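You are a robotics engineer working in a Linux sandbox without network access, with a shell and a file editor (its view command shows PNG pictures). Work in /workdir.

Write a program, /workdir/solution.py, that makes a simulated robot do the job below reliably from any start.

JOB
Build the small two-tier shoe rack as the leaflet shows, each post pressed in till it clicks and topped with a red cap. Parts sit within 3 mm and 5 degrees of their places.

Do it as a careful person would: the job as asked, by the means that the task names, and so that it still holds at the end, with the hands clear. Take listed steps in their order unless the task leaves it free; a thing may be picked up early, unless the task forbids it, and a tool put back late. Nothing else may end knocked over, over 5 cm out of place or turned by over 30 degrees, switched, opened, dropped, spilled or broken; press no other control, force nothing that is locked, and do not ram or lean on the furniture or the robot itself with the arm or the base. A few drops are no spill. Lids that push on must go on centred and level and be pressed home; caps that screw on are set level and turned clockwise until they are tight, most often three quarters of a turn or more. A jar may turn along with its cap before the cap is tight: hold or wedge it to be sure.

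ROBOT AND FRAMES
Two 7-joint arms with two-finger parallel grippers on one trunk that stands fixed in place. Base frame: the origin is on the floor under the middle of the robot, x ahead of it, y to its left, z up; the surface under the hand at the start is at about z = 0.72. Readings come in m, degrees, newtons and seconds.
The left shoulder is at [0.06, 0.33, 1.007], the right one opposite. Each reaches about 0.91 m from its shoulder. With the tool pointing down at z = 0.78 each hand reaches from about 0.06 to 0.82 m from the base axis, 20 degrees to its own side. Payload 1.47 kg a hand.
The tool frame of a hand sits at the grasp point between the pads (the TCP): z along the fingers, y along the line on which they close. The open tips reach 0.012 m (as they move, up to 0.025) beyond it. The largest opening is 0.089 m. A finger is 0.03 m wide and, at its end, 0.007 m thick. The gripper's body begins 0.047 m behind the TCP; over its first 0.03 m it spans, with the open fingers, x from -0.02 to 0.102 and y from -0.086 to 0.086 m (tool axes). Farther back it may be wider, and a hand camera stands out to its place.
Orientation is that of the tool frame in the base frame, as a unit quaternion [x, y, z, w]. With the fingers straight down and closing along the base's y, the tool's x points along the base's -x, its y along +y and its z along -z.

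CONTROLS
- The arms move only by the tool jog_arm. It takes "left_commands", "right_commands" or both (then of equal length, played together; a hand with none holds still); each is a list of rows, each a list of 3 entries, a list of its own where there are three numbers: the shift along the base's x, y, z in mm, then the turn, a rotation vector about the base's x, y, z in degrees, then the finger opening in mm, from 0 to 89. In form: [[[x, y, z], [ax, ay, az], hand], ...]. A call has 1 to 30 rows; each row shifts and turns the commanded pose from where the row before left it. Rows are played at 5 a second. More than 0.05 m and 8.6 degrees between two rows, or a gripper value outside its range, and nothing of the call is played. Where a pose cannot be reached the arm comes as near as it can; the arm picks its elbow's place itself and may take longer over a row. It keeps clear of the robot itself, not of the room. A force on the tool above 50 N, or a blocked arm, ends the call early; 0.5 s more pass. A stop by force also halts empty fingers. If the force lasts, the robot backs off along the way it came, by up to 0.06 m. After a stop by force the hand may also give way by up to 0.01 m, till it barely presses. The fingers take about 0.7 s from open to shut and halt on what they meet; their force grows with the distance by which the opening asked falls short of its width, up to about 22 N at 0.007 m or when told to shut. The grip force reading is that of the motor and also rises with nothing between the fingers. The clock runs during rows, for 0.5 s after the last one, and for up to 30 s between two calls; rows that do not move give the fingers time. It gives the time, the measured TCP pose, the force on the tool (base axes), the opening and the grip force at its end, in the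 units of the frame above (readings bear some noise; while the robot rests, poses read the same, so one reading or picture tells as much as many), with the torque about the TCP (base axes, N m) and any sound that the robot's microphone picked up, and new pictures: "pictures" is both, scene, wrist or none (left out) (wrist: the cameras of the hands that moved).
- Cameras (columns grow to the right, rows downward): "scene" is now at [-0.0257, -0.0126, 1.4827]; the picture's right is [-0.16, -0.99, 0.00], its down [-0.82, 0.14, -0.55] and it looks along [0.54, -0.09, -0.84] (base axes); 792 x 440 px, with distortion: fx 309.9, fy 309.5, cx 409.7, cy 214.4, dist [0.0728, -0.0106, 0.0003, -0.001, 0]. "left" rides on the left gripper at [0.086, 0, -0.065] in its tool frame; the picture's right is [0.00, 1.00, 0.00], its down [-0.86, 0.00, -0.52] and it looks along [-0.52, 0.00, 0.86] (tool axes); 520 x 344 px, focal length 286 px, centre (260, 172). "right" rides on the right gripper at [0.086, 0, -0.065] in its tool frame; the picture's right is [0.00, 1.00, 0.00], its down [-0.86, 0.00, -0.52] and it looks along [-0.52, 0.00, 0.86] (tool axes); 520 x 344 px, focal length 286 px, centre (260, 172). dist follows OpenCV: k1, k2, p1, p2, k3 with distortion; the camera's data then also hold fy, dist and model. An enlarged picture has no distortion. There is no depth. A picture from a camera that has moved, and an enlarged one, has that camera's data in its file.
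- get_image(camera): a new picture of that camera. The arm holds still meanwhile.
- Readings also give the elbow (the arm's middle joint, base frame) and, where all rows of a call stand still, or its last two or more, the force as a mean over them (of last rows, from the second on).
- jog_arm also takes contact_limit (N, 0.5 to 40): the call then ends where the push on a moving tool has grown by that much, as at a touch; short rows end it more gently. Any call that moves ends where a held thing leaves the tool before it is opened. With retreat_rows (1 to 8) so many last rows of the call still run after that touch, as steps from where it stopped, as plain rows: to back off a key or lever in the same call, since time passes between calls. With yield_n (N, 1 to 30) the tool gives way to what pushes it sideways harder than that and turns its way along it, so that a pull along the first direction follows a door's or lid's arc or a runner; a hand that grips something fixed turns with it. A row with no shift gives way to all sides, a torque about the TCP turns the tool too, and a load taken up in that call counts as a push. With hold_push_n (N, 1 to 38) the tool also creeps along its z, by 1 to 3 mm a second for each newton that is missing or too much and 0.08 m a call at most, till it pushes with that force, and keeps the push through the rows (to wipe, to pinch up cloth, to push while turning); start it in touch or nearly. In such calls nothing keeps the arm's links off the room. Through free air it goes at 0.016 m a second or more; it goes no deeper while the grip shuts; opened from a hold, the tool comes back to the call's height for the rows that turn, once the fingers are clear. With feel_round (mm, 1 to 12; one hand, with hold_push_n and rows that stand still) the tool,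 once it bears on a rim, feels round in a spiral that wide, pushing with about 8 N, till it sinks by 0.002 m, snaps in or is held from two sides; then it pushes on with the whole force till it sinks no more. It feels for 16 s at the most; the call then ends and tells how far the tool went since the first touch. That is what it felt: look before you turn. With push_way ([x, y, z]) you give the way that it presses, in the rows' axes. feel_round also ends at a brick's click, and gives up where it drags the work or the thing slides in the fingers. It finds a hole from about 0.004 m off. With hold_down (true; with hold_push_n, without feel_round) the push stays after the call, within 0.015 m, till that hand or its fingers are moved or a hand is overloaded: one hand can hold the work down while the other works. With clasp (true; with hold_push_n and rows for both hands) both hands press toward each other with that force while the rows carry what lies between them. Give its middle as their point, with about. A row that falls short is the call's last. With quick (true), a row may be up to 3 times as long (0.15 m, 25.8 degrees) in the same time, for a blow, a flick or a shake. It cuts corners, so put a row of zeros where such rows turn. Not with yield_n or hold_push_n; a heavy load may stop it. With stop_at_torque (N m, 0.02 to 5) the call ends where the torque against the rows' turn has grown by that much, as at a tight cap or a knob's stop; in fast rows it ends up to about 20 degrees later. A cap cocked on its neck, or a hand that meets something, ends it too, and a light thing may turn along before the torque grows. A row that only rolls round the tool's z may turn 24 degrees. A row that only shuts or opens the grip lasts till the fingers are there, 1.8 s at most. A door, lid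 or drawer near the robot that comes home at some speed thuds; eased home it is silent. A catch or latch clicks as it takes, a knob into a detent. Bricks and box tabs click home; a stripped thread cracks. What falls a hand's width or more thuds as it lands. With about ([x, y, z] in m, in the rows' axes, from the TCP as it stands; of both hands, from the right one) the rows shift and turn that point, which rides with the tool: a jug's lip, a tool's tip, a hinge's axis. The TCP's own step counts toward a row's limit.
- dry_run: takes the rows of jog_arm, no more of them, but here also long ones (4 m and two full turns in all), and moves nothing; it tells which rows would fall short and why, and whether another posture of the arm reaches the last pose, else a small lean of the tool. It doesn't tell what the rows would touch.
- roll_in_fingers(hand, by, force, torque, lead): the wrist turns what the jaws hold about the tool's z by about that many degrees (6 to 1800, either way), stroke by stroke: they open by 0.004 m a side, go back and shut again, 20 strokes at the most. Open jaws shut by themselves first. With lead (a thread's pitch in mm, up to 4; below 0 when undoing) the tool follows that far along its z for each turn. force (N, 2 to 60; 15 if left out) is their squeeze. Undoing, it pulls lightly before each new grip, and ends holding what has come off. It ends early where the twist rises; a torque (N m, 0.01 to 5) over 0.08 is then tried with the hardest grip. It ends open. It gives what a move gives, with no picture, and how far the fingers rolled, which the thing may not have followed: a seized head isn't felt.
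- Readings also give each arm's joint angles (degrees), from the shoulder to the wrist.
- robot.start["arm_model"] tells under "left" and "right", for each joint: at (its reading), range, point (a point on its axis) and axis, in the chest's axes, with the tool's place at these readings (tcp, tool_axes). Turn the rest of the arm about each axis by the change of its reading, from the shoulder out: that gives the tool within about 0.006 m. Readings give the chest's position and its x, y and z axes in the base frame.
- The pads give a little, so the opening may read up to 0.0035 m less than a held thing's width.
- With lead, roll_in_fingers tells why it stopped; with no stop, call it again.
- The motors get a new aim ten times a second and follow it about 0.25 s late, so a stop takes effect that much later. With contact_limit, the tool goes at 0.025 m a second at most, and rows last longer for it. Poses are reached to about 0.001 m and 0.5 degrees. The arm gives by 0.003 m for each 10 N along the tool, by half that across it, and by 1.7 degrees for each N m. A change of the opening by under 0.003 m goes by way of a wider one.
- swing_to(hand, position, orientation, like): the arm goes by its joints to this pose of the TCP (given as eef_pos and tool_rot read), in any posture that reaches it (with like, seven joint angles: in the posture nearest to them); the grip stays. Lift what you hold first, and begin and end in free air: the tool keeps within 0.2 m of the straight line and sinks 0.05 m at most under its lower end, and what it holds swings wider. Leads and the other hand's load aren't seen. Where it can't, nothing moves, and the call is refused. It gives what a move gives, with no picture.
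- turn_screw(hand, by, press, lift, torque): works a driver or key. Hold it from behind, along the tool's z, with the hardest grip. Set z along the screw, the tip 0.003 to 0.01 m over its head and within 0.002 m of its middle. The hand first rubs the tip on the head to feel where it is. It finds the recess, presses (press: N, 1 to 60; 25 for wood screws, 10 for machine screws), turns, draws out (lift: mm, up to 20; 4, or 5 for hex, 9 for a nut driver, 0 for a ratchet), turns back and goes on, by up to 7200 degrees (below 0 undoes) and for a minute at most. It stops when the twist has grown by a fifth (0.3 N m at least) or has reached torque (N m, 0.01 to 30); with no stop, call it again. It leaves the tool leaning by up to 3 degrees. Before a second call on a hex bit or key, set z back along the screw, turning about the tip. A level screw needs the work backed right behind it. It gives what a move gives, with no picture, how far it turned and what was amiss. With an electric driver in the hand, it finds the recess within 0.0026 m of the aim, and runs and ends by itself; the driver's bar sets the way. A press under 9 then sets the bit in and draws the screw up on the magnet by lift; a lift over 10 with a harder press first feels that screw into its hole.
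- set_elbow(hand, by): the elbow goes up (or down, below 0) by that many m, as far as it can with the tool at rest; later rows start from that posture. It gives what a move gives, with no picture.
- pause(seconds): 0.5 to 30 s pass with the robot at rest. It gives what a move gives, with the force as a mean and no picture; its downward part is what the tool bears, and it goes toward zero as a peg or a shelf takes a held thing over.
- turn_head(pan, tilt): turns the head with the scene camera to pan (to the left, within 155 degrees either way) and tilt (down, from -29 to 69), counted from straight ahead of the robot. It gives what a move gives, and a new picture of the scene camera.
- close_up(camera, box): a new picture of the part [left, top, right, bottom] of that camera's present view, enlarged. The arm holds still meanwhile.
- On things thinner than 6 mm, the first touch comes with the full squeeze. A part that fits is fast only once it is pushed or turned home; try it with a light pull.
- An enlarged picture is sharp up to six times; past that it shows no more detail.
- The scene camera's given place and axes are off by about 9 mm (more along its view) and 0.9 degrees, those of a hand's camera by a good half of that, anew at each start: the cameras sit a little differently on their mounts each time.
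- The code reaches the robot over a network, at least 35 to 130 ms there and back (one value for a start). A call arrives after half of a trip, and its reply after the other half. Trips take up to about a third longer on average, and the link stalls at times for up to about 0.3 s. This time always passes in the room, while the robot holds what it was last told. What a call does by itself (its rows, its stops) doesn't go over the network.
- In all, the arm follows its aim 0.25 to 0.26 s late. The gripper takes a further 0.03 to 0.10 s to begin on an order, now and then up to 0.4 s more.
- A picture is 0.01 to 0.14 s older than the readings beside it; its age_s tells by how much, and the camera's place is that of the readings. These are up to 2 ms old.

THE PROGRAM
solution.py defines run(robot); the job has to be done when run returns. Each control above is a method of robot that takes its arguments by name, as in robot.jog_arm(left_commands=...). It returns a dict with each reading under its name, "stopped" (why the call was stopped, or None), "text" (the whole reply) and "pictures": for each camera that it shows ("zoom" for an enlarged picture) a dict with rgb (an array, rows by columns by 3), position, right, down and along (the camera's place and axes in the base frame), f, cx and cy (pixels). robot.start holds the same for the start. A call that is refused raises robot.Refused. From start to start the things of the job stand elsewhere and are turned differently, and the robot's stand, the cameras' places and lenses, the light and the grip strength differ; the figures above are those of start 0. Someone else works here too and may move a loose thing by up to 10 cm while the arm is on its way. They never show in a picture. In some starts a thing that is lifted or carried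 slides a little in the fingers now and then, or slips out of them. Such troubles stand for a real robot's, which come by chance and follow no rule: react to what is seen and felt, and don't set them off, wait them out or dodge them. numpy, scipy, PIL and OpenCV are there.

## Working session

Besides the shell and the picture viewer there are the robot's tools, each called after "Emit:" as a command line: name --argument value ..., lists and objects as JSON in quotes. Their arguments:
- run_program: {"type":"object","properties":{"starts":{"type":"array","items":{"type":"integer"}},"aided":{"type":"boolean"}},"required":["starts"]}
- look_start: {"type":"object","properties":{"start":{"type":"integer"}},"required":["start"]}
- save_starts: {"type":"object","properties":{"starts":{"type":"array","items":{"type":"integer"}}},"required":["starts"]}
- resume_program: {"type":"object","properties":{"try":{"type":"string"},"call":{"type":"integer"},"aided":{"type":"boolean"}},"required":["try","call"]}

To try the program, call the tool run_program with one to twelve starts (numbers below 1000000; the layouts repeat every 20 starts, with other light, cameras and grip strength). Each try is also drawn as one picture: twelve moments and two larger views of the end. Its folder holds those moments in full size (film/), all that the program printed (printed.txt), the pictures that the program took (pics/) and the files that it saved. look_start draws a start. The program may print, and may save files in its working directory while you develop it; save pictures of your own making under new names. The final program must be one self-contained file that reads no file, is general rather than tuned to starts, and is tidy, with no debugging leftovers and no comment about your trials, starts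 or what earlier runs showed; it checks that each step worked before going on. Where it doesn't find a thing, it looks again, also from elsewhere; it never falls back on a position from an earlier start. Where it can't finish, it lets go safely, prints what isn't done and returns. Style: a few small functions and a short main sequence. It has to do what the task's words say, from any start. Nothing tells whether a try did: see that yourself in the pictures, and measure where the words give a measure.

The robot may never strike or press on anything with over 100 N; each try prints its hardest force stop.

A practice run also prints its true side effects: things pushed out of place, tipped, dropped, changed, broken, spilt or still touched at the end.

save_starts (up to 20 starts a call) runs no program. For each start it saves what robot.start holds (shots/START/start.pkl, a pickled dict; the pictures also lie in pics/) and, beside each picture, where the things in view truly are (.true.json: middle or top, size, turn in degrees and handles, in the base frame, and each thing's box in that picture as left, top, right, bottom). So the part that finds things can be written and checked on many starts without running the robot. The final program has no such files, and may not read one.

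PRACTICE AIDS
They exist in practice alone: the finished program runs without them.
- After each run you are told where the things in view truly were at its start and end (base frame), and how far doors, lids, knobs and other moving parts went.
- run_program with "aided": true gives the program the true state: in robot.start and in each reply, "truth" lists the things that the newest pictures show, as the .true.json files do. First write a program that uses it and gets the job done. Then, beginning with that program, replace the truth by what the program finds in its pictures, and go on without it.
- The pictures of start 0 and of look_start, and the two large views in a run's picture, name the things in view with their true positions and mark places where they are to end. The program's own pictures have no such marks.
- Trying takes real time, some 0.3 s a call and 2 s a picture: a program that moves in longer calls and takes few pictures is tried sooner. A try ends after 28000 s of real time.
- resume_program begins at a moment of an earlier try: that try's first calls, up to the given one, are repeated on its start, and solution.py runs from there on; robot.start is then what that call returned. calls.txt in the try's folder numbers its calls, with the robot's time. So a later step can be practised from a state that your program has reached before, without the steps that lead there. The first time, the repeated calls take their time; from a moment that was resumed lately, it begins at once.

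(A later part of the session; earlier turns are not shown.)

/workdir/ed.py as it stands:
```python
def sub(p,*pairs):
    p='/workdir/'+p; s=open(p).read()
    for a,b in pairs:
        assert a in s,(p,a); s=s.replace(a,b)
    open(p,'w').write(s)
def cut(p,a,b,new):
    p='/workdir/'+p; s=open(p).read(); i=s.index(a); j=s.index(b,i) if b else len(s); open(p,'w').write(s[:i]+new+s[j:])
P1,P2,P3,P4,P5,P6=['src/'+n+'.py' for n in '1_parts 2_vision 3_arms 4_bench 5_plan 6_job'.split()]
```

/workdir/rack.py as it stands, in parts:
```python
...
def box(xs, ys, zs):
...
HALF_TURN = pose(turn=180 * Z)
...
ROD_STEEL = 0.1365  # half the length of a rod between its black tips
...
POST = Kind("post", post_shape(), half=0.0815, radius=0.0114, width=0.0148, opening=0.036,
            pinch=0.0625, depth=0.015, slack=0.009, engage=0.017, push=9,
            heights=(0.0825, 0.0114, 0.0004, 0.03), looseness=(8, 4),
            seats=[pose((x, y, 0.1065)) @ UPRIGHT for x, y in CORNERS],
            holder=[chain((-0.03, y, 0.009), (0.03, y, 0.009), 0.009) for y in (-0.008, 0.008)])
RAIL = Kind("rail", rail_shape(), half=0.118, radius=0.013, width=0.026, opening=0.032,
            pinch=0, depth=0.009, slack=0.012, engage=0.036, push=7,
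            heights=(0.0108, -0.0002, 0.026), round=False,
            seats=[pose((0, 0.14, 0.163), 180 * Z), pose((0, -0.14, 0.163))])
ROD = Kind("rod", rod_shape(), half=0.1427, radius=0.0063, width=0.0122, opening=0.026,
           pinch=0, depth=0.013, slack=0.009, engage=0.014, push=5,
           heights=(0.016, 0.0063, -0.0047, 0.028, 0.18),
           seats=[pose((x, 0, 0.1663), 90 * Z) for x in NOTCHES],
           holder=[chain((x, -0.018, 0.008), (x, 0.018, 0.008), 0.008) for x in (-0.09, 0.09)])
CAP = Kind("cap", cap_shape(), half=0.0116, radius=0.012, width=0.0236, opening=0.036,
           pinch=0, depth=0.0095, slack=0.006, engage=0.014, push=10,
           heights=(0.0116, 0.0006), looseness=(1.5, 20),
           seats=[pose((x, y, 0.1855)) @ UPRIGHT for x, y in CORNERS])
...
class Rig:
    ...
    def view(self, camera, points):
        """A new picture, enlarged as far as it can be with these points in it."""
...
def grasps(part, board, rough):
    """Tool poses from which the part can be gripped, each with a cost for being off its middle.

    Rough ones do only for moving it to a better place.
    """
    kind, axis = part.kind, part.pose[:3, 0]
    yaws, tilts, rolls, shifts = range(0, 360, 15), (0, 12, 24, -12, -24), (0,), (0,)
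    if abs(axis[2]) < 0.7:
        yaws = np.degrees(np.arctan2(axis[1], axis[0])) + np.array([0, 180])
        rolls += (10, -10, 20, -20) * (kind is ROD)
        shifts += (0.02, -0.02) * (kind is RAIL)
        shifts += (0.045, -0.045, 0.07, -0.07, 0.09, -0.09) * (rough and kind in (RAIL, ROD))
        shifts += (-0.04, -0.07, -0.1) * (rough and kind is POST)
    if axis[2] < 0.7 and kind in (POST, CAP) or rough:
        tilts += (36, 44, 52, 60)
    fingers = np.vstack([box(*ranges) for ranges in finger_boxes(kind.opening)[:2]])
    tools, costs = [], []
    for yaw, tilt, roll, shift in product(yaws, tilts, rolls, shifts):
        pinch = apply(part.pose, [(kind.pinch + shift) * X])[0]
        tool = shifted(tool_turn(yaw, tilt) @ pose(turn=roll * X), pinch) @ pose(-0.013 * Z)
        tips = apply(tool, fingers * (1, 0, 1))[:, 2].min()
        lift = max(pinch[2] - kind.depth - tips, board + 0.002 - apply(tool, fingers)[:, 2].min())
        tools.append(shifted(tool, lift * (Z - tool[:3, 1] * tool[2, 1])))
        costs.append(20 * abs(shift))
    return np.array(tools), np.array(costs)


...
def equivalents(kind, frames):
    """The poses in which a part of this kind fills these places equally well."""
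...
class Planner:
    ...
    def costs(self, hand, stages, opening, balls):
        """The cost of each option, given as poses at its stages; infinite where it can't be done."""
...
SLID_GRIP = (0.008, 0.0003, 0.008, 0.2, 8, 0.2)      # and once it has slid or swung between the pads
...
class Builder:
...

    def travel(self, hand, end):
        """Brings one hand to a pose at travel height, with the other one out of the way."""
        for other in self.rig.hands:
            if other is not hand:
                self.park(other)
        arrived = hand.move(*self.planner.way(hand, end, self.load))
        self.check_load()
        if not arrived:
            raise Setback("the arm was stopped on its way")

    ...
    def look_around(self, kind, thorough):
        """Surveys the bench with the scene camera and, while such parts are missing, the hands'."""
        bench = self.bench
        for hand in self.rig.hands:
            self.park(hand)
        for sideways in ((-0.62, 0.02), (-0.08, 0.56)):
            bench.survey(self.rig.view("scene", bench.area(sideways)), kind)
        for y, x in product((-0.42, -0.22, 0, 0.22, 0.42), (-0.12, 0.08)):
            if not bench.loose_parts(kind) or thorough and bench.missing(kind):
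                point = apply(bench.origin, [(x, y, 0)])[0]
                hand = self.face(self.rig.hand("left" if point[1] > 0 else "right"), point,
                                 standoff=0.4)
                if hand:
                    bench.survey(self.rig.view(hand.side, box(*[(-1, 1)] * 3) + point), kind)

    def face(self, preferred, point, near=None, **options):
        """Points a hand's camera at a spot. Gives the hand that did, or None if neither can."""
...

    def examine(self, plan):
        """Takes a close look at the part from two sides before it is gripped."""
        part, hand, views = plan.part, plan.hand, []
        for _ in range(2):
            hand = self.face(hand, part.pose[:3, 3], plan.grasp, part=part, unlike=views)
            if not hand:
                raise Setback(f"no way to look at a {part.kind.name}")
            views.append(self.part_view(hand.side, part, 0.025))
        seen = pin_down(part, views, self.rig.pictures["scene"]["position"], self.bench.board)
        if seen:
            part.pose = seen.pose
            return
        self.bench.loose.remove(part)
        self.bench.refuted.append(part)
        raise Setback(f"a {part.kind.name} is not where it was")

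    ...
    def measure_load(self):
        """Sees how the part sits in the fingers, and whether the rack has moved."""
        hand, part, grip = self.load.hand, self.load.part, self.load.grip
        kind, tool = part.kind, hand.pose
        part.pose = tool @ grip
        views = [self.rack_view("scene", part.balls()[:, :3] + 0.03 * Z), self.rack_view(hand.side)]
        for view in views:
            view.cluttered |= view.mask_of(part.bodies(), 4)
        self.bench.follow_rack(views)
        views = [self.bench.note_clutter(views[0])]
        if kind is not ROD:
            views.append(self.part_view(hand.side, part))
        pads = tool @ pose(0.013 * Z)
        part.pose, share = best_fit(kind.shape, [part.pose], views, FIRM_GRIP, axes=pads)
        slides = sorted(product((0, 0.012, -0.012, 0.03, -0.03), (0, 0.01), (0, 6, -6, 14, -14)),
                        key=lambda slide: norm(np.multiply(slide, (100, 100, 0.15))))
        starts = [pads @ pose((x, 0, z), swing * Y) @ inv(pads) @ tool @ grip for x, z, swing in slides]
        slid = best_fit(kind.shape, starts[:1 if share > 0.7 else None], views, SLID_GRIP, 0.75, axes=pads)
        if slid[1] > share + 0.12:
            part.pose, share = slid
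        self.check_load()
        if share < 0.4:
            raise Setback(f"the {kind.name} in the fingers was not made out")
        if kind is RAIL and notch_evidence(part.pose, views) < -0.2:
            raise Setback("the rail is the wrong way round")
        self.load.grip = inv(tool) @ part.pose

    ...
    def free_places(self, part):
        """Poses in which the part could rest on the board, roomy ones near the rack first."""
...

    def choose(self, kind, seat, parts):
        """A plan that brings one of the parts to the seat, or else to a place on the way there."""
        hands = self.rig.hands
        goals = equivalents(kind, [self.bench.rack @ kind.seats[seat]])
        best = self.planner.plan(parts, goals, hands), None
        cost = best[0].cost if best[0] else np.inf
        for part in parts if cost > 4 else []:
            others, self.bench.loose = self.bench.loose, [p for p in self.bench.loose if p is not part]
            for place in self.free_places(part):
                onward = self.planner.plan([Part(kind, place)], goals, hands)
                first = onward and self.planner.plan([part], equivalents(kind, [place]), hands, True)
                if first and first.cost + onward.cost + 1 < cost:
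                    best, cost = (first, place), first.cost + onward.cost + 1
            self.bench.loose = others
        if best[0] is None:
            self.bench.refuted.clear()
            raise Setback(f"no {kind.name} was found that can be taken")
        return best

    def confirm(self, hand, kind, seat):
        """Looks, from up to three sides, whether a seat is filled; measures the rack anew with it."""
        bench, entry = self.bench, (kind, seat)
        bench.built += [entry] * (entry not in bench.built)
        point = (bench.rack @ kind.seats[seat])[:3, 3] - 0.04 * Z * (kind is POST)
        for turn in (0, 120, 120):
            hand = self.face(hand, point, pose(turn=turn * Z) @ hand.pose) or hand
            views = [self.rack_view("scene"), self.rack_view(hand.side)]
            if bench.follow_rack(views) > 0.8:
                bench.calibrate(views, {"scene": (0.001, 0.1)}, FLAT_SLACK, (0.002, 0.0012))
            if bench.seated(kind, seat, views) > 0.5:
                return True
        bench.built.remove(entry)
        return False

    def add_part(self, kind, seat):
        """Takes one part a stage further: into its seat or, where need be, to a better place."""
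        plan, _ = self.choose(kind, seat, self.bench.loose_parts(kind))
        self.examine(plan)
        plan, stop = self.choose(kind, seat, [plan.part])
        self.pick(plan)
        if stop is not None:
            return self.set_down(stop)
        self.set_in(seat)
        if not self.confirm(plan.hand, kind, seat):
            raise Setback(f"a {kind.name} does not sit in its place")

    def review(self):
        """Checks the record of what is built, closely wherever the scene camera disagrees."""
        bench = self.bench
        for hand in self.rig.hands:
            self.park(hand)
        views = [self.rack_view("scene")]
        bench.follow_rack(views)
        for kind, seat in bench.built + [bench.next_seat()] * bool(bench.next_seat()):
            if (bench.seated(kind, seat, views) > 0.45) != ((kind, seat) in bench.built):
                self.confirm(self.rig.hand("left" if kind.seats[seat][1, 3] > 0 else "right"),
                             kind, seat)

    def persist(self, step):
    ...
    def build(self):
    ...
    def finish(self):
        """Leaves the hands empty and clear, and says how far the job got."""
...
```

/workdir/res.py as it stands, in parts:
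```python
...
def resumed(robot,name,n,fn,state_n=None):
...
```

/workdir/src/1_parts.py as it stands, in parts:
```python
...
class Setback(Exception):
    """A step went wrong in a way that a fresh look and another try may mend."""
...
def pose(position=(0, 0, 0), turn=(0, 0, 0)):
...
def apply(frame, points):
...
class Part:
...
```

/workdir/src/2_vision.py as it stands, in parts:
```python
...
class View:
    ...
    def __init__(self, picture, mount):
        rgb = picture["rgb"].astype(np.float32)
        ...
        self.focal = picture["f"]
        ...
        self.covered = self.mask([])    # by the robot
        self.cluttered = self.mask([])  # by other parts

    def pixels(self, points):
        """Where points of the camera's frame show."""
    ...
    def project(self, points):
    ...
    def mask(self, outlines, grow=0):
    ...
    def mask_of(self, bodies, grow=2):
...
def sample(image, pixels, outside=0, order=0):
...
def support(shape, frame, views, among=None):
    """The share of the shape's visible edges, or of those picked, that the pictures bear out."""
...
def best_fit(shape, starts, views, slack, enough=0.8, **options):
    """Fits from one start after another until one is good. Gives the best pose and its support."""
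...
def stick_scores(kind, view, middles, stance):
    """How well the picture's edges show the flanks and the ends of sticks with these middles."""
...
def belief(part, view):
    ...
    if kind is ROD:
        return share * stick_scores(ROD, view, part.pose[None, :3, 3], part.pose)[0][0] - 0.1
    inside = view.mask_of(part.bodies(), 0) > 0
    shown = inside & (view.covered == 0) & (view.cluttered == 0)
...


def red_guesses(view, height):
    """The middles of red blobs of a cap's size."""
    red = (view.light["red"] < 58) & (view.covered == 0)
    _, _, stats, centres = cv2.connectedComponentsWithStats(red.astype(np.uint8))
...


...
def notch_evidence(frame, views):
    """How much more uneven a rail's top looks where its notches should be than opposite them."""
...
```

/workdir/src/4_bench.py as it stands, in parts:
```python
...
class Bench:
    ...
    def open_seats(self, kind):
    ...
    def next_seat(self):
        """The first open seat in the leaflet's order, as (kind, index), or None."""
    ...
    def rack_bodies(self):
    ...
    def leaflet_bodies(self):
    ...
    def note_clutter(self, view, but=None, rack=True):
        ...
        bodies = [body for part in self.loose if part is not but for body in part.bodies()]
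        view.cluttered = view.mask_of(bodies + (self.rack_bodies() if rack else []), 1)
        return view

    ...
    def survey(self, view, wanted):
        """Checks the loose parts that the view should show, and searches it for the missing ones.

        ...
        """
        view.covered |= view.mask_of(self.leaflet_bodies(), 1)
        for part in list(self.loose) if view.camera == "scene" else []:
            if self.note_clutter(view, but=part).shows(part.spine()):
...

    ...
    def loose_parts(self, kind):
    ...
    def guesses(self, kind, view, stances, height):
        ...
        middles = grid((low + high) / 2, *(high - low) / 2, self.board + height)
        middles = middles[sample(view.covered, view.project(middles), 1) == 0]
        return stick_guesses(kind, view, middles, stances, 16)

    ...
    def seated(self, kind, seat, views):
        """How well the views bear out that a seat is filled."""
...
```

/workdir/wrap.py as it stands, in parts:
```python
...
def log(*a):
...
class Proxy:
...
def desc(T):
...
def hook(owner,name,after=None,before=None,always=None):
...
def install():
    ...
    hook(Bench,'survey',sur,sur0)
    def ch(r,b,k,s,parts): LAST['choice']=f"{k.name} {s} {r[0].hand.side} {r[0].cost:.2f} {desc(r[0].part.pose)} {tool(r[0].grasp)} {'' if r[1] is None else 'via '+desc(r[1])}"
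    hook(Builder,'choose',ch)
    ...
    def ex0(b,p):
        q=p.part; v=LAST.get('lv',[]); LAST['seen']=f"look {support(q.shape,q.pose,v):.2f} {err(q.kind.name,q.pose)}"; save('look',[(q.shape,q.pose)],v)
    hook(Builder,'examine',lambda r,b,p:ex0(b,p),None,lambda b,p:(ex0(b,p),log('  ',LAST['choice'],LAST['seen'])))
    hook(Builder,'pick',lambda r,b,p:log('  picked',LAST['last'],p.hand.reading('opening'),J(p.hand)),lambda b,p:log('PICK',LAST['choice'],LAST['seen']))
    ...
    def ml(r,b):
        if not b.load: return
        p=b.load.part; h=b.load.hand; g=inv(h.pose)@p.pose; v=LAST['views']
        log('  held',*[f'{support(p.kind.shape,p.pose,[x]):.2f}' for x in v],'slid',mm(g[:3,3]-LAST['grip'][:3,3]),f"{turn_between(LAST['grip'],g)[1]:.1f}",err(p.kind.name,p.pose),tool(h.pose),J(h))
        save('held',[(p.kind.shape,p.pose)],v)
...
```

View /workdir/m.jpg

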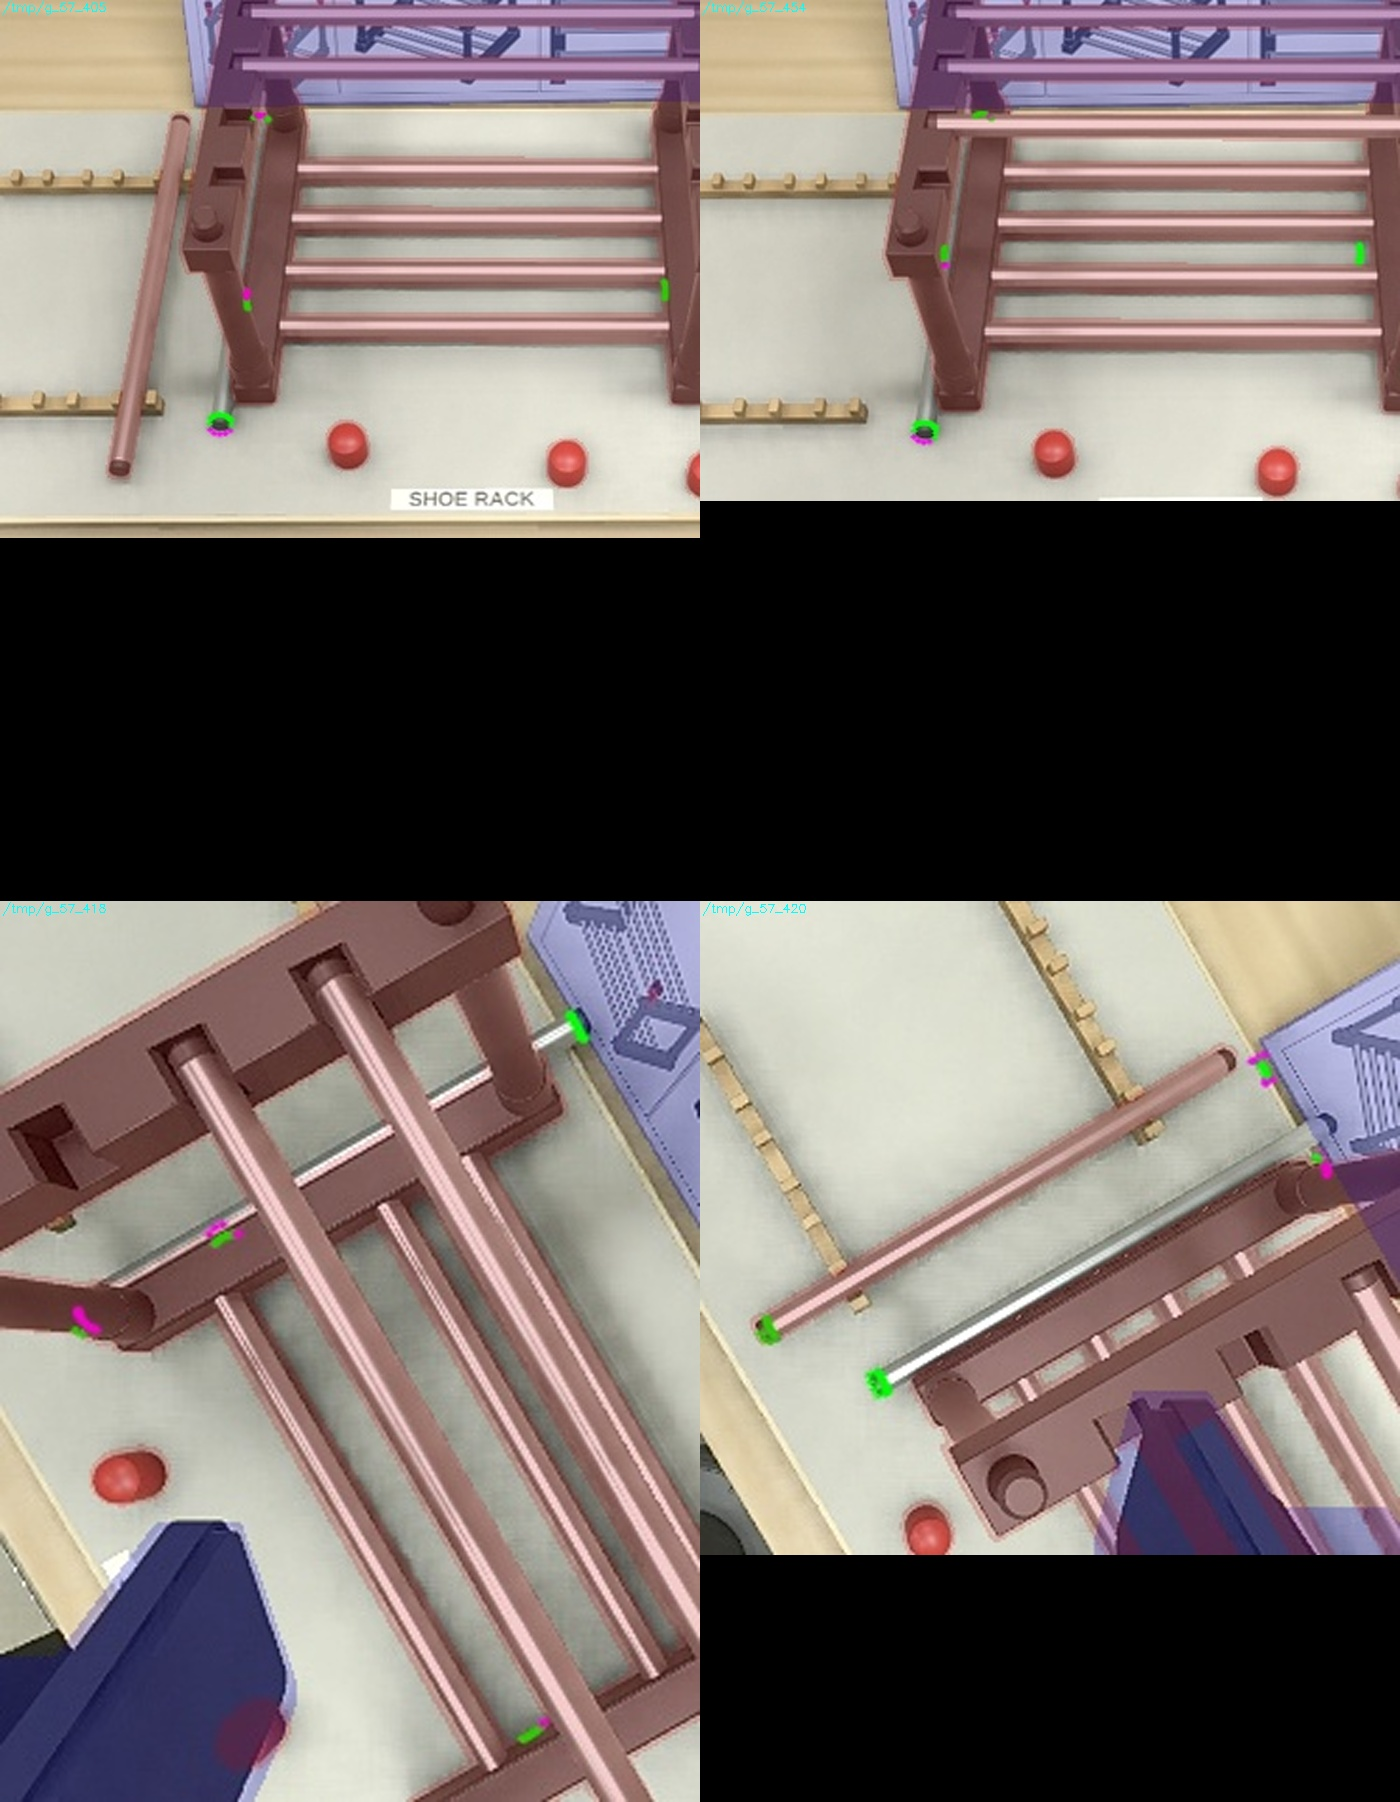

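```bash
cd /workdir && for f in runs/0{09,10,11,15,16,18,21}*/log.txt; do grep -n -B2 "not in the fingers" $f | grep -v "DROP" | grep -q "left the tool\|thud" && { echo $f; grep -B3 -A4 "not in the fingers" $f | grep -v review | cut -c1-150 | head -9; }; done 2>/dev/null | head -90; grep -l "not in the fingers" runs/017*/printed.txt
```

```text
runs/010_start5/log.txt
208  317   set True [-1.4, 0.2, -0.3] F[2.5, -4.5, 5.5] conf 0.80 err[3.1, -0.2, -0.2] y-92 rack [-2.6, 0.5]
210  323 PICK rail 1 right 1.72 [440, -182, 742] az179.9 el-0 yaw180 tilt-12  look 0.90 err[-0.2, 0.5, -0.4] y-90
221  337   ! jog_arm heard: thud
221  337 SETBACK a rail is not in the fingers
222  338   ! jog_arm stopped in row 2 (right hand): the held thing left the tool; the commanded pose is now the measured one
222  338     short right [203.7, 418.9, -73.5] 58.0 J[11,-2,5,116,4,77,18]
225  340 survey scene +rail[443,-179]179 missing [0, 0, 0, 0]
226  340 survey scene missing [0, 0, 0, 0]
runs/011_start5/log.txt
177  253 survey scene missing [0, 0, 0, 0]
181  261 PICK rail 0 right 1.38 [509, -189, 742] az-179.9 el-0 yaw180 tilt-0  look 0.95 err[-0.5, 0.6, -0.3] y-90
192  277   ! jog_arm heard: thud
192  277 SETBACK a rail is not in the fingers
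193  278   ! jog_arm stopped in row 3 (right hand): the held thing left the tool; the commanded pose is now the measured one
193  278     short right [234.2, 385.3, -71.6] 54.0 J[13,-7,0,123,0,64,19]
196  280 survey scene +rail[510,-188]-180 missing [0, 0, 0, 0]
--
229  325   set True [-1.3, -0.5, -0.5] F[-0.4, -0.7, 6.1] conf 0.95 err[-0.4, 0.5, -0.2] y-90 rack [0.4, 0.3]
runs/011_start9/log.txt
333  583 survey scene missing [0, 0, 1, 0]
334  592   ! jog_arm heard: thud
334  592     short left [4.4, -1.4, -0.4] 0.4 J[0,31,-1,74,0,75,-1]
334  592 SETBACK a rod is not in the fingers
334  592    rod 0 left 1.36 [591, 337, 747] az-0.1 el0 yaw180 tilt-0  look 0.38 err[0.6, 1.1, -0.2] y0
337  596 survey scene missing [0, 0, 1, 0]
338  596 survey scene missing [0, 0, 1, 0]
runs/016_start12/log.txt
214  310   picked last 0.96 0.0258 J[10,-22,2,138,1,64,11]
215  312   ! jog_arm heard: thud | stopped in row 4 (right hand): the held thing left the tool; the commanded pose is now the measured one
215  312     short right [-4.6, -54.1, -0.8] 0.5 J[14,-16,9,133,2,63,21]
215  312 SETBACK a rail is not in the fingers
218  315 survey scene +rail[412,-256]0 missing [0, 0, 0, 0]
219  315 survey scene missing [0, 0, 0, 0]
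223  324 PICK rail 1 right 0.76 [410, -256, 741] az0.3 el-0 yaw180 tilt-0  look 0.95 err[-0.7, -0.1, -0.7] y90
--
434  610   held 0.33 1.00 slid [0.6, -0.0, -0.1] 0.0 err[0.5, 0.4, -0.1] yaw180 tilt0 J[4,-37,26,146,16,69,20]
runs/021_start43/log.txt
108  170 PICK post 2 right 0.59 [550, -325, 813] el90 yaw180 tilt-0  look 0.97 err[0.2, 0.3, 0.4]
119  185   ! jog_arm heard: thud
120  186 DROP post 2 1.0 [79.2, -342.7, 238.1]
120  186 SETBACK a post is not in the fingers
121  190     short right [1.0, -4.8, -1.8] 0.4 J[-12,-32,-35,127,-18,81,20]
123  190 survey scene +post[621,-364] -rod[699,-544] missing [0, 0, 1, 0]
123  190   true [159.0, -390.0, 11.8]y-132t101
--
342  598 survey scene missing [0, 0, 0, 0]
runs/021_start46/log.txt
118  192   picked last 0.95 0.0146 J[27,5,-33,111,3,65,-8]
119  194   ! jog_arm heard: thud
120  195 DROP post 3 0.3 [87.6, -282.0, 239.9]
120  195 SETBACK a post is not in the fingers
124  200 survey scene missing [1, 0, 0, 0]
124  200   true [57.3, -232.7, 26.5]y135t77
125  200 survey scene missing [1, 0, 0, 0]
runs/021_start49/log.txt
 38   71 survey scene +rod[589,336] +rod[589,387] +rod[589,286] +rod[590,236] +cap[436,197] missing [0, 0, 0, 0]
 43   92 PICK post 0 left 2.41 [490, -325, 813] el90 yaw120 tilt24  look 0.99 err[-0.5, -0.1, 0.1]
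 56  117 DROP post 2 0.6 [-136.7, -332.9, 202.5]
 56  117 SETBACK a post is not in the fingers
 60  124 survey scene +post[490,-325] missing [0, 0, 0, 0]
 61  124 survey scene missing [0, 0, 0, 0]
 66  141 PICK post 0 left 2.46 [490, -325, 813] el90 yaw135 tilt24  look 0.97 err[-0.0, -0.6, 0.4]
--
225  384 PICK rail 0 right 2.65 [580, -190, 742] az0.3 el-0 yaw0 tilt24  look 0.96 err[-0.4, 0.3, -0.3] y90
runs/021_start52/log.txt
137  207   set True [0.2, 0.5, 0.8] F[-3.0, -1.9, 9.0] conf 0.87 err[1.0, 1.2, -1.2] rack [0.4, 0.4]
141  217 PICK post 3 right 0.45 [360, -325, 813] el90 yaw180 tilt-0  look 0.97 err[0.1, 0.3, -0.1]
153  233 DROP post 2 1.0 [-60.2, -344.3, 238.5]
153  233 SETBACK a post is not in the fingers
156  237 survey scene +post[362,-325] missing [0, 0, 0, 0]
157  237 survey scene missing [0, 0, 0, 0]
161  244 PICK post 3 right 0.46 [360, -325, 813] el90 yaw255 tilt-0  look 0.96 err[0.4, 0.1, -0.1]
--
195  293 PICK rail 0 right 0.89 [410, -190, 741] az-179.7 el0 yaw180 tilt-0  look 0.93 err[-0.1, 0.5, -0.7] y-90
runs/021_start57/log.txt
 43   94 PICK post 0 left 1.86 [391, -325, 813] el90 yaw120 tilt12  look 0.99 err[0.7, -0.1, 0.0]
 53  114   picked last 0.98 0.0147 J[46,49,35,54,-29,72,15]
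 55  117 DROP post 3 0.15 [-118.1, -299.3, 241.5]
 55  117 SETBACK a post is not in the fingers
 58  123 survey scene +cap[349,-126] +post[353,-211] -cap[370,-132] missing [0, 0, 0, 0]
 58  123   true [-168.5, -231.3, 12.4]y-10t90
 59  123 survey scene missing [0, 0, 0, 0]
--
252  419 PICK rail 1 right 0.68 [633, -259, 741] az-7.1 el0 yaw173 tilt-0  look 0.93 err[0.4, 0.4, -0.7] y83
runs/017_start20/printed.txt
```

```bash
cd /workdir && python3 - <<'E'
from ed import *
sub(P2,("""        self.cluttered = self.mask([])  # by other parts
""","""        self.cluttered = self.mask([])  # by other parts
        self.printed = self.mask([])    # with pictures of parts, which a search must pass over
"""),
("""        return share * stick_scores(ROD, view, part.pose[None, :3, 3], part.pose)[0][0] - 0.1
""","""        tips = support(part.shape, part.pose, [view], lambda e: abs(e.points[:, 0]) > ROD_STEEL + 0.001)
        flanks = stick_scores(ROD, view, part.pose[None, :3, 3], part.pose)[0][0]
        return share * flanks - (0.1 if tips > 0.5 else 0.3)
"""),
("""(view.light["red"] < 58) & (view.covered == 0)""","""(view.light["red"] < 58) & (view.covered == 0) & (view.printed == 0)"""))
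sub(P4,("""        view.cluttered = view.mask_of(bodies + (self.rack_bodies() if rack else []), 1)
""","""        view.cluttered = view.printed | view.mask_of(bodies + (self.rack_bodies() if rack else []), 1)
"""),
("""        view.covered |= view.mask_of(self.leaflet_bodies(), 1)
""","""        view.printed = view.mask_of(self.leaflet_bodies(), 1)
"""),
("""        middles = middles[sample(view.covered, view.project(middles), 1) == 0]
""","""        middles = middles[sample(view.covered | view.printed, view.project(middles), 1) == 0]
"""))
sub(P5,("""        shifts += (0.045, -0.045, 0.07, -0.07, 0.09, -0.09) * (rough and kind in (RAIL, ROD))
        shifts += (-0.04, -0.07, -0.1) * (rough and kind is POST)
""","""        if rough and kind is not CAP:
            shifts += tuple(np.linspace(-1, 1, 11) * (kind.half - 0.008) - kind.pinch)
"""),
("""        costs.append(20 * abs(shift))
""","""        costs.append(20 * abs(shift + kind.pinch * rough))
"""))
cut(P6,"    def choose(","    def confirm(",'''    def choose(self, part, goals):
        """A plan that brings the part to one of the goals, or else to a place on the way there."""
        hands, kind = self.rig.hands, part.kind
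        best = self.planner.plan([part], goals, hands), None
        cost = best[0].cost if best[0] else np.inf
        self.bench.loose.remove(part)
        for place in self.free_places(part) if cost > 4 else []:
            onward = self.planner.plan([Part(kind, place)], goals, hands)
            first = onward and self.planner.plan([part], equivalents(kind, [place]), hands, True)
            if first and first.cost + onward.cost + 1 < cost:
                best, cost = (first, place), first.cost + onward.cost + 1
        if best[0] is None:
            raise Setback(f"a {kind.name} lies where the fingers cannot take it")
        self.bench.loose.append(part)
        return best

''')
sub(P6,("""        plan, _ = self.choose(kind, seat, self.bench.loose_parts(kind))
        self.examine(plan)
        plan, stop = self.choose(kind, seat, [plan.part])
""","""        parts = self.bench.loose_parts(kind)
        if not parts:
            self.bench.refuted.clear()
            raise Setback(f"no {kind.name} was found")
        goals = equivalents(kind, [self.bench.rack @ kind.seats[seat]])
        plan = self.planner.plan(parts, goals, self.rig.hands)
        part = plan.part if plan else parts[0]
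        self.examine(part, plan.hand if plan else self.hand_near(part.pose), plan and plan.grasp)
        plan, stop = self.choose(part, goals)
"""),
("""    def examine(self, plan):
        \"\"\"Takes a close look at the part from two sides before it is gripped.\"\"\"
        part, hand, views = plan.part, plan.hand, []
        for _ in range(2):
            hand = self.face(hand, part.pose[:3, 3], plan.grasp, part=part, unlike=views)
""","""    def examine(self, part, hand, grasp):
        \"\"\"Takes a close look at the part from two sides before it is gripped.\"\"\"
        views = []
        for _ in range(2):
            hand = self.face(hand, part.pose[:3, 3], grasp, part=part, unlike=views)
"""),
("""    def travel(self, hand, end):""","""    def hand_near(self, frame):
        return self.rig.hand("left" if frame[1, 3] > 0 else "right")

    def travel(self, hand, end):"""),
("""                point = apply(bench.origin, [(x, y, 0)])[0]
                hand = self.face(self.rig.hand("left" if point[1] > 0 else "right"), point,
                                 standoff=0.4)
                if hand:
                    bench.survey(self.rig.view(hand.side, box(*[(-1, 1)] * 3) + point), kind)
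""","""                spot = bench.origin @ pose((x, y, 0))
                hand = self.face(self.hand_near(spot), spot[:3, 3], standoff=0.4)
                if hand:
                    bench.survey(self.rig.view(hand.side, apply(spot, box(*[(-1, 1)] * 3))), kind)
"""),
("""        for kind, seat in bench.built + [bench.next_seat()] * bool(bench.next_seat()):
            if (bench.seated(kind, seat, views) > 0.45) != ((kind, seat) in bench.built):
                self.confirm(self.rig.hand("left" if kind.seats[seat][1, 3] > 0 else "right"),
                             kind, seat)
""","""        current = (bench.next_seat() or [CAP])[0]
        for kind, seat in bench.built + [(current, seat) for seat in bench.open_seats(current)]:
            if (bench.seated(kind, seat, views) > 0.45) != ((kind, seat) in bench.built):
                self.confirm(self.hand_near(kind.seats[seat]), kind, seat)
"""),
("""        if kind is RAIL and notch_evidence(part.pose, views) < -0.2:
            raise Setback("the rail is the wrong way round")
""","""        if (kind is RAIL and notch_evidence(part.pose, views) < -0.2 or kind is POST and
                best_fit(kind.shape, [tool @ grip @ HALF_TURN], views, SLID_GRIP, axes=pads)[1] > share + 0.08):
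            raise Setback(f"the {kind.name} is the wrong way round")
"""))
sub('wrap.py',("""    def ch(r,b,k,s,parts): LAST['choice']=f"{k.name} {s} ""","""    def ch(r,b,p,goals): LAST['choice']=f"{p.kind.name} {b.bench.next_seat()[1]} """),
("""        q=p.part; v=LAST""","""        q=p; v=LAST"""),
("""lambda r,b,p:ex0(b,p),None,lambda b,p:(ex0(b,p),log('  ',LAST['choice'],LAST['seen'])))""","""lambda r,b,p,*a:ex0(b,p),None,lambda b,p,*a:(ex0(b,p),log('  ',desc(p.pose),LAST['seen'])))
    hook(Builder,'choose',None,None,lambda b,p,*a:log('  ',desc(p.pose),LAST['seen']))"""),
("""        p=b.load.part; h=b.load.hand; g=inv(h.pose)@p.pose; v=LAST['views']
""","""        p=b.load.part; h=b.load.hand; g=inv(h.pose)@p.pose; v=LAST['views']
"""))
E
./build.sh dev && python3 ev.py rod 021_start57; cat res.py mc.py t11.py | head -120; grep -n "t1[0-4]\|survey" t1[0-4].py | head
```

```text
views 14 visible 6 hits 2 false 0 time 10.0
hit [(57,405,s,0.53),(57,420,l,0.9)]
missed [(57,416,l),(57,418,l),(57,454,s),(57,457,s)]
false []
"""Resume helper: resumed(robot,'011_start9',293,fn) runs fn(builder) from just after that call."""
import sys,pickle,wrap,rack,cv2
from wrap import *
def resumed(robot,name,n,fn,state_n=None):
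    d='/workdir/runs/'+name; C=pickle.load(open(d+'/calls.pkl','rb'))
    def reply(i):
        r=dict(C[i][2]); r['pictures']={k:dict(v,rgb=cv2.imread(f'{d}/v/{i:03d}_{k}.jpg')[...,::-1].copy()) for k,v in (r.get('pictures') or {}).items()}
        return r
    def main(p):
        now=p.start; p.start=reply(0); b=Builder(p); wrap.N[0]=n
        for i in range(1,n+1):
            b.rig.readings.update(C[i][2])
            if C[i][0]=='turn_head': b.rig.pictures.update(reply(i)['pictures'])
        b.rig.readings.update({k:v for k,v in now.items() if k!='pictures'})
        restore(b,C[state_n or n+1][3]); wrap.CALLS[:]=C[:n+1]
        fn(b)
    wrap.run(robot,main)
"""mc.py case N: planning feasibility for parts in random places."""
import os; os.environ['OMP_NUM_THREADS']=os.environ['OPENBLAS_NUM_THREADS']='1'
from off import *
import glob,multiprocessing as mp
wrap.OUT=open('/dev/null','w')
if not os.path.exists('states.pkl'):
    S={}
    for f in sorted(glob.glob('runs/*/calls.pkl')):
        lay=int(f.split('/')[1].split('start')[1])%20; taken={}; mine={}
        try: C=pickle.load(open(f,'rb'))
        except Exception: continue
        for c in C:
            s=c[3]
            if not s or s['rack'] is None or s.get('origin') is None: continue
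            for k,p in s['loose']:
                if k in('post','rod'): taken[k,round(p[0,3]/.035),round(p[1,3]/.035)]=(k,p)
            if not s['load'] and len(s['loose'])==14-len(s['built']) and s['leaflet'] is not None: mine.setdefault(len(s['built']),dict(s,taken=list(taken.values())))
        if len(mine)>=max(10,len(S.get(lay,(0,{}))[1])): S[lay]=(C[0][2],mine)
    pickle.dump(S,open('states.pkl','wb'))
RUNS=pickle.load(open('states.pkl','rb'))
def bench_at(entry,count):
    if count not in entry[1]: return None
    class Rb: start=entry[0]
    b=Builder(Rb); restore(b,entry[1][count]); return b
CASES={'rail':(RAIL,(4,5)),'cap':(CAP,(10,12,13)),'lcap':(CAP,(10,13)),'ucap':(CAP,(10,13)),'lpost':(POST,(0,2,3)),'rod':(ROD,(6,8,9)),'drail':(RAIL,(4,5))}
def job(a):
    case,lay,seed=a; rng=np.random.default_rng(seed); kind,counts=CASES[case]
    b=bench_at(RUNS[lay],counts[rng.integers(len(counts))])
    if b is None: return None
    B=b.bench; L=B.loose_parts(kind); p=L[rng.integers(len(L))]; old=p.pose; o=B.origin[:3,3]
    for _ in range(200):
        ang=rng.uniform(0,7); d=rng.uniform(0.03 if seed>=100 else 0,.1)*(seed>=100)
        xy=old[:2,3]+d*np.array([np.cos(ang),np.sin(ang)])
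        if case in('rail','cap'): T=pose(turn=rng.uniform(-12,12)*(seed>=100)*Z)@shifted(old,-old[:3,3])
        else:
            T=pose(turn=rng.uniform(0,360)*Z) if case!='ucap' else inv(UPRIGHT)
            if rng.random()<.6: xy=o[:2]+rng.uniform((-.24,-.45),(.13,.45))
        on=-.215<xy[0]-o[0]<.135 and -.43<xy[1]-o[1]<.45
        p.pose=shifted(T,(*xy,B.board+(0.0108 if kind is RAIL else kind.radius)-(0 if on else .011)))
        mine,oth=p.balls(),B.balls(but=p); g=(norm(mine[:,None,:3]-oth[:,:3],axis=-1)-mine[:,None,3]-oth[:,3]).min()
        if xy[0]>o[0]-.26 and g>.002: break
    if os.environ.get('GET'): return b,p
    t=time.time()
    try:
        pl,via=b.choose(kind,B.next_seat()[1],[p]); res=pl.cost+(100 if via is not None else 0)
    except Setback: res=np.inf
    vp=sum(np.isfinite(b.planner.viewpoints(h,p.pose[:3,3],part=p)[1]).sum() for h in b.rig.hands)
    return lay,seed,len(B.built),res,vp,mm(p.pose[:3,3]-o),round(np.degrees(np.arctan2(p.pose[1,0],p.pose[0,0]))),mm(g),round(time.time()-t,1)
if __name__=='__main__':
    case,N=sys.argv[1],int(sys.argv[2]); base=int(sys.argv[3]) if len(sys.argv)>3 else 100
    with mp.Pool() as P: out=[r for r in P.map(job,[(case,l,base+(k if base<100 else l*50+k)) for l in RUNS for k in range(N)],1) if r]
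    print(case,len(out),'fail',sum(np.isinf(r[3]) for r in out),'via',sum(100<=r[3]<np.inf for r in out),'noview',sum(r[4]<2 for r in out),'max t',max(r[-1] for r in out),'cost90',np.percentile([r[3]%100 for r in out if np.isfinite(r[3])],90).round(2))
    for r in [r for r in out if np.isinf(r[3]) or r[4]<2][:int(os.environ.get('SHOW',12))]: print('  ',r)
import os,sys; os.environ['GET']='1'
from mc import *
for a in eval(sys.argv[1]):
    b,p=job(a); B=b.bench; P=b.planner; k=p.kind; print(a,[(q.kind.name[0],mm(q.pose[:2,3]-B.origin[:2,3])) for q in B.loose if q.kind is not ROD],B.next_seat())
    tools,_=grasps(p,B.board,True); balls=B.balls(but=p)
    for h in b.rig.hands:
        c=P.approaches(h,tools,k,balls)[0]; r=P.room(h,tools,k.opening,balls); print('  ',h.side,np.isfinite(c).sum(),'of',len(c),'best',c.min().round(2),'room',mm(r.max()),'spare',mm(h.posture(tools)[1].max()))
    B.loose.remove(p); goals=equivalents(k,[B.rack@k.seats[B.next_seat()[1]]])
    for pl in B.__class__ and b.free_places(p)[:10]:
        o=P.plan([Part(k,pl)],goals,b.rig.hands); f=P.plan([p],equivalents(k,[pl]),b.rig.hands,True)
        print('     ',mm(pl[:2,3]-B.origin[:2,3]),desc(pl).split(']')[1],o and round(o.cost,1),f and round(f.cost,1))
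t14.py:1:from t12 import *
```

```bash
cd /workdir && sed -i "s/b.choose(kind,B.next_seat()\[1\],\[p\])/b.choose(p,equivalents(kind,[B.rack@kind.seats[B.next_seat()[1]]]))/" mc.py && ./lg.sh 021_start57 398 470 14; cat > solution.py <<'E'
import sys; sys.path.insert(0,'/workdir')
from res import *
def go(b):
    try: b.build()
    except Setback as e: print('Stopped',e)
    b.finish()
def run(robot): resumed(robot,'021_start57',453,go)
E
sed -n 450,456p runs/021_start57/calls.txt | cut -c1-120
```

```text
== runs/021_start57
398 636 picked last 0.94 0.0129
400 640 DROP rod 3 0.3 [-33.0,200.9,242.2]
400 640 SETBACK a rod is not in the fingers
403 644 review ro0.62 ro0.67 ro0.04
404 644 true [6.1,160.1,6.0]y0t101
420 692 survey left +rod[595,31] missing [0,0,0,0]
424 700 PICK rod 2 left 1.31 [490,236,747] az-0.1 el0 yaw180 tilt-0 roll10 look 0.89 err[0.1,0.5,-0.2] y0
432 714 picked last 1.00 0.0128
435 717 held 0.90 slid [-0.2,-0.0,-0.3] -0.1 err[0.5,0.7,-0.6] y-91 yaw89 tilt-0
449 735 set True [0.5,0.2,0.2] F[-0.9,1.1,3.6] conf 0.81 err[-0.3,-0.1,-1.0] y-90 rack [-0.8,-0.8]
449 735 SETBACK no rod was found that can be taken
452 772 review ro0.62 ro0.68 ro0.68 ro0.14
454 772 SETBACK no rod was found that can be taken
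455 772 review ro0.62 ro0.68 ro0.68 ro0.07
450 770.3 s jog_arm
451 772.2 s swing_to
452 772.4 s close_up
453 772.9 s close_up
454 773.3 s close_up
455 803.5 s close_up
456 804.0 s close_up
```

Emit:
resume_program --try "021_start57" --call 453 --aided true

```text
start 57: the program ran to its end; ended at 986 s after 108 calls; force stops 0; side effects: tier post1 on the floor; picture: runs/022_start57/film.png
truly, at the start (base frame, m): notched rail middle [0.51, -0.19, 0.742], turned -90.0 degrees; notched rail middle [0.633, -0.259, 0.742], turned 83.0 degrees; steel rod middle [0.49, 0.236, 0.747], turned 0.0 degrees; steel rod middle [0.49, 0.286, 0.747], turned 0.0 degrees; steel rod middle [0.49, 0.336, 0.747], turned 0.0 degrees; steel rod middle [0.49, 0.386, 0.747], turned 0.0 degrees; red end cap middle [0.363, -0.134, 0.742], turned 41.0 degrees; red end cap middle [0.356, -0.039, 0.742], turned 145.0 degrees; red end cap middle [0.369, 0.098, 0.742], turned 15.0 degrees; red end cap middle [0.336, -0.223, 0.742], turned -79.0 degrees; round post middle [0.39, -0.325, 0.813], turned -90.0 degrees; round post middle [0.46, -0.325, 0.813], turned -90.0 degrees; round post middle [0.53, -0.325, 0.813], turned -90.0 degrees; round post middle [0.6, -0.325, 0.813], turned -90.0 degrees; lower tier middle [0.52, 0.02, 0.752], turned -90.0 degrees; yellow duster middle [0.635, -0.548, 0.74], its own corners [[0.68, -0.452, 0.73], [0.65, -0.538, 0.72], [0.607, -0.639, 0.729], [0.626, -0.658, 0.747]], 19% lying open
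truly, at the end (base frame, m): notched rail middle [0.52, 0.161, 0.894], turned -90.0 degrees; notched rail middle [0.534, -0.177, 0.744], turned 72.0 degrees; steel rod middle [0.496, 0.021, 0.818], turned -90.0 degrees; steel rod middle [0.623, -0.017, 0.752], turned -100.0 degrees; steel rod middle [0.545, 0.019, 0.822], turned -88.0 degrees; steel rod middle [0.551, 0.291, 0.746], turned -10.0 degrees; red end cap middle [0.363, -0.134, 0.742], turned 41.0 degrees; red end cap middle [0.356, -0.039, 0.742], turned 145.0 degrees; red end cap middle [0.369, 0.098, 0.742], turned 15.0 degrees; red end cap middle [0.336, -0.223, 0.742], turned -79.0 degrees; round post middle [-0.014, -0.307, 0.012], turned -19.0 degrees; round post middle [0.625, 0.16, 0.838], turned 30.0 degrees; round post middle [0.415, 0.16, 0.838], turned -68.0 degrees; round post middle [0.625, -0.12, 0.838], turned -90.0 degrees
Trying again: the lower tier was not found.
Trying again: the lower tier was not found.
Trying again: the lower tier was not found.
Trying again: the lower tier was not found.
Trying again: the lower tier was not found.
Trying again: the lower tier was not found.
Trying again: the lower tier was not found.
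Trying again: the lower tier was not found.
Stopped the lower tier was not found
Not fitted: 1 rod(s), 4 cap(s)
```

```bash
cd /workdir && ls runs/022_start57/film runs/022_start57/v | head -30; python3 mont.py m.jpg 2 600 0.8 $(ls runs/022_start57/v/*_scene.jpg | head -1) runs/021_start57/v/453_zoom.jpg
```

```text
runs/022_start57/film:
00_0s.png
01_110s.png
02_437s.png
03_790s.png
04_826s.png
05_862s.png
06_898s.png
07_917s.png
08_934s.png
09_951s.png
10_978s.png
11_986s.png

runs/022_start57/v:
000_zoom.jpg
456_scene.jpg
457_zoom.jpg
458_scene.jpg
459_zoom.jpg
460_scene.jpg
461_zoom.jpg
462_scene.jpg
463_zoom.jpg
464_scene.jpg
465_zoom.jpg
468_scene.jpg
469_zoom.jpg
470_scene.jpg
471_zoom.jpg
```

View /workdir/m.jpg

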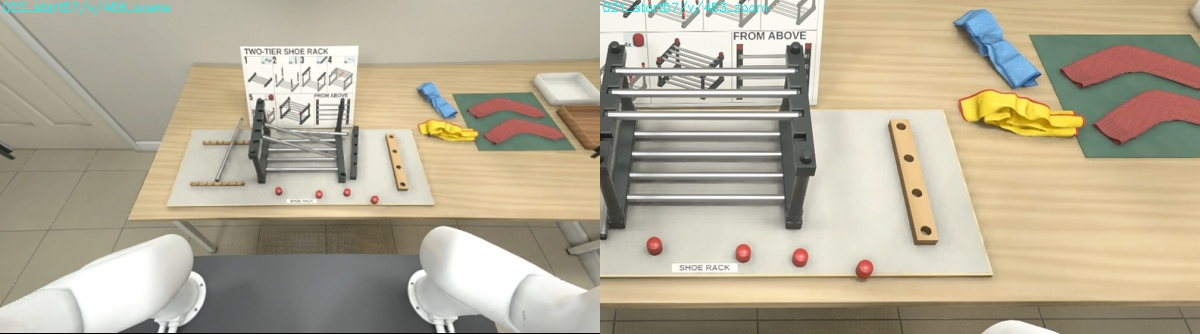

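```bash
cd /workdir && for s in 52 49 43; do grep -n "PICK cap" runs/021_start$s/log.txt | head -1 | cut -c1-12; done; awk '/PICK cap/{f=1} f' runs/021_start52/log.txt | grep -v "survey\|review" | cut -c1-140 | sed 's/ J\[.*//' | tail -42
```

```text
77:434  633 
82:470  751 
117:587  958
434  633 PICK cap 0 left 1.16 [237, 25, 743] el90 yaw105 tilt-0  look 0.96 err[-0.1, -0.0, 0.6]
445  649   picked last 0.97 0.0241
449  652   held 0.75 1.00 slid [0.1, 0.0, 0.1] -0.0 err[0.7, -0.0, 0.6] yaw180 tilt1
463  669   set True [1.1, -0.5, 0.1] F[-5.0, -0.2, 10.6] conf 0.77 err[0.6, 0.1, -0.5] rack [0.9, 0.0]
467  680 PICK cap 1 left 0.96 [224, -22, 743] el90 yaw105 tilt-0  look 0.99 err[-0.0, 0.1, 0.7]
478  697   picked last 0.98 0.0241
481  700   follow 0.72 err[0.7, 0.4, 0.1]
482  700   held 0.33 0.97 slid [0.5, -0.4, -0.1] 0.0 err[0.1, 0.2, 0.3] yaw180 tilt0
495  717   set True [0.0, -0.2, 0.0] F[-3.9, 3.8, 10.8] conf 0.64 err[0.4, 0.8, -0.4] rack [0.7, 0.6]
500  732 PICK cap 2 right 1.77 [227, -209, 742] el90 yaw195 tilt-12  look 0.93 err[-0.5, 0.4, 0.4]
511  752   picked last 0.99 0.0236
515  755   held 0.58 1.00 slid [1.1, -0.4, -1.8] -0.1 err[1.6, 0.3, 1.6] yaw180 tilt-12
526  770     short right [-1.1, 0.1, -3.9] 0.1
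529  772   follow 0.62 err[-1.7, 0.3, -0.3]
529  772   set True [0.3, -0.2, 1.6] F[-1.4, -1.1, 7.9] conf 0.75 err[-0.3, 0.5, -0.7] rack [-1.6, 0.2]
535  791 PICK cap 3 left 2.23 [242, -125, 742] el90 yaw60 tilt-12  look 1.00 err[-0.1, -0.1, 0.4]
546  812 DROP cap 1 1.0 [-177.1, -147.3, 50.9]
547  814 SETBACK a cap is not in the fingers
556  837 PICK cap 3 left 2.22 [242, -125, 743] el90 yaw240 tilt12  look 1.00 err[-0.5, 0.3, 0.5]
565  855   picked last 0.98 0.0242
569  857   held 0.42 0.95 slid [0.2, -0.4, 0.0] 0.1 err[0.3, 0.0, -0.2] yaw181 tilt12
575  866     touch 944.8 8
576  868     pressed on 4.4 {}
578  871   pressed False [0.9, -1.2, 2.9] F[-3.8, 7.2, 19.2]
579  873     short left [-0.4, 1.4, -11.1] 0.5
583  874   held 0.42 0.92 slid [-0.2, 0.1, -2.4] -0.2 err[-0.2, 0.6, 0.0] t12 yaw180 tilt12
590  884     touch 937.8 9
592  888   pressed False [0.5, -1.2, 3.9] F[-3.1, 6.9, 18.7]
593  889     short left [0.1, 1.3, -10.4] 0.5
597  890   held 0.42 0.92 slid [-0.1, 0.2, -0.7] -0.1 err[-0.6, -0.1, 0.1] t10 yaw180 tilt11
601  898     touch 936.7 9
603  902     pressed on 5.1 {}
606  906     short left [0.8, 1.1, -6.5] 0.1
609  907   set True [-0.3, -0.9, -0.6] F[-3.2, 6.2, 17.5] conf 0.69 err[0.1, -0.1, -0.4] rack [-5.9, 2.2]
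612  914 END real 1017 cpu 88
```

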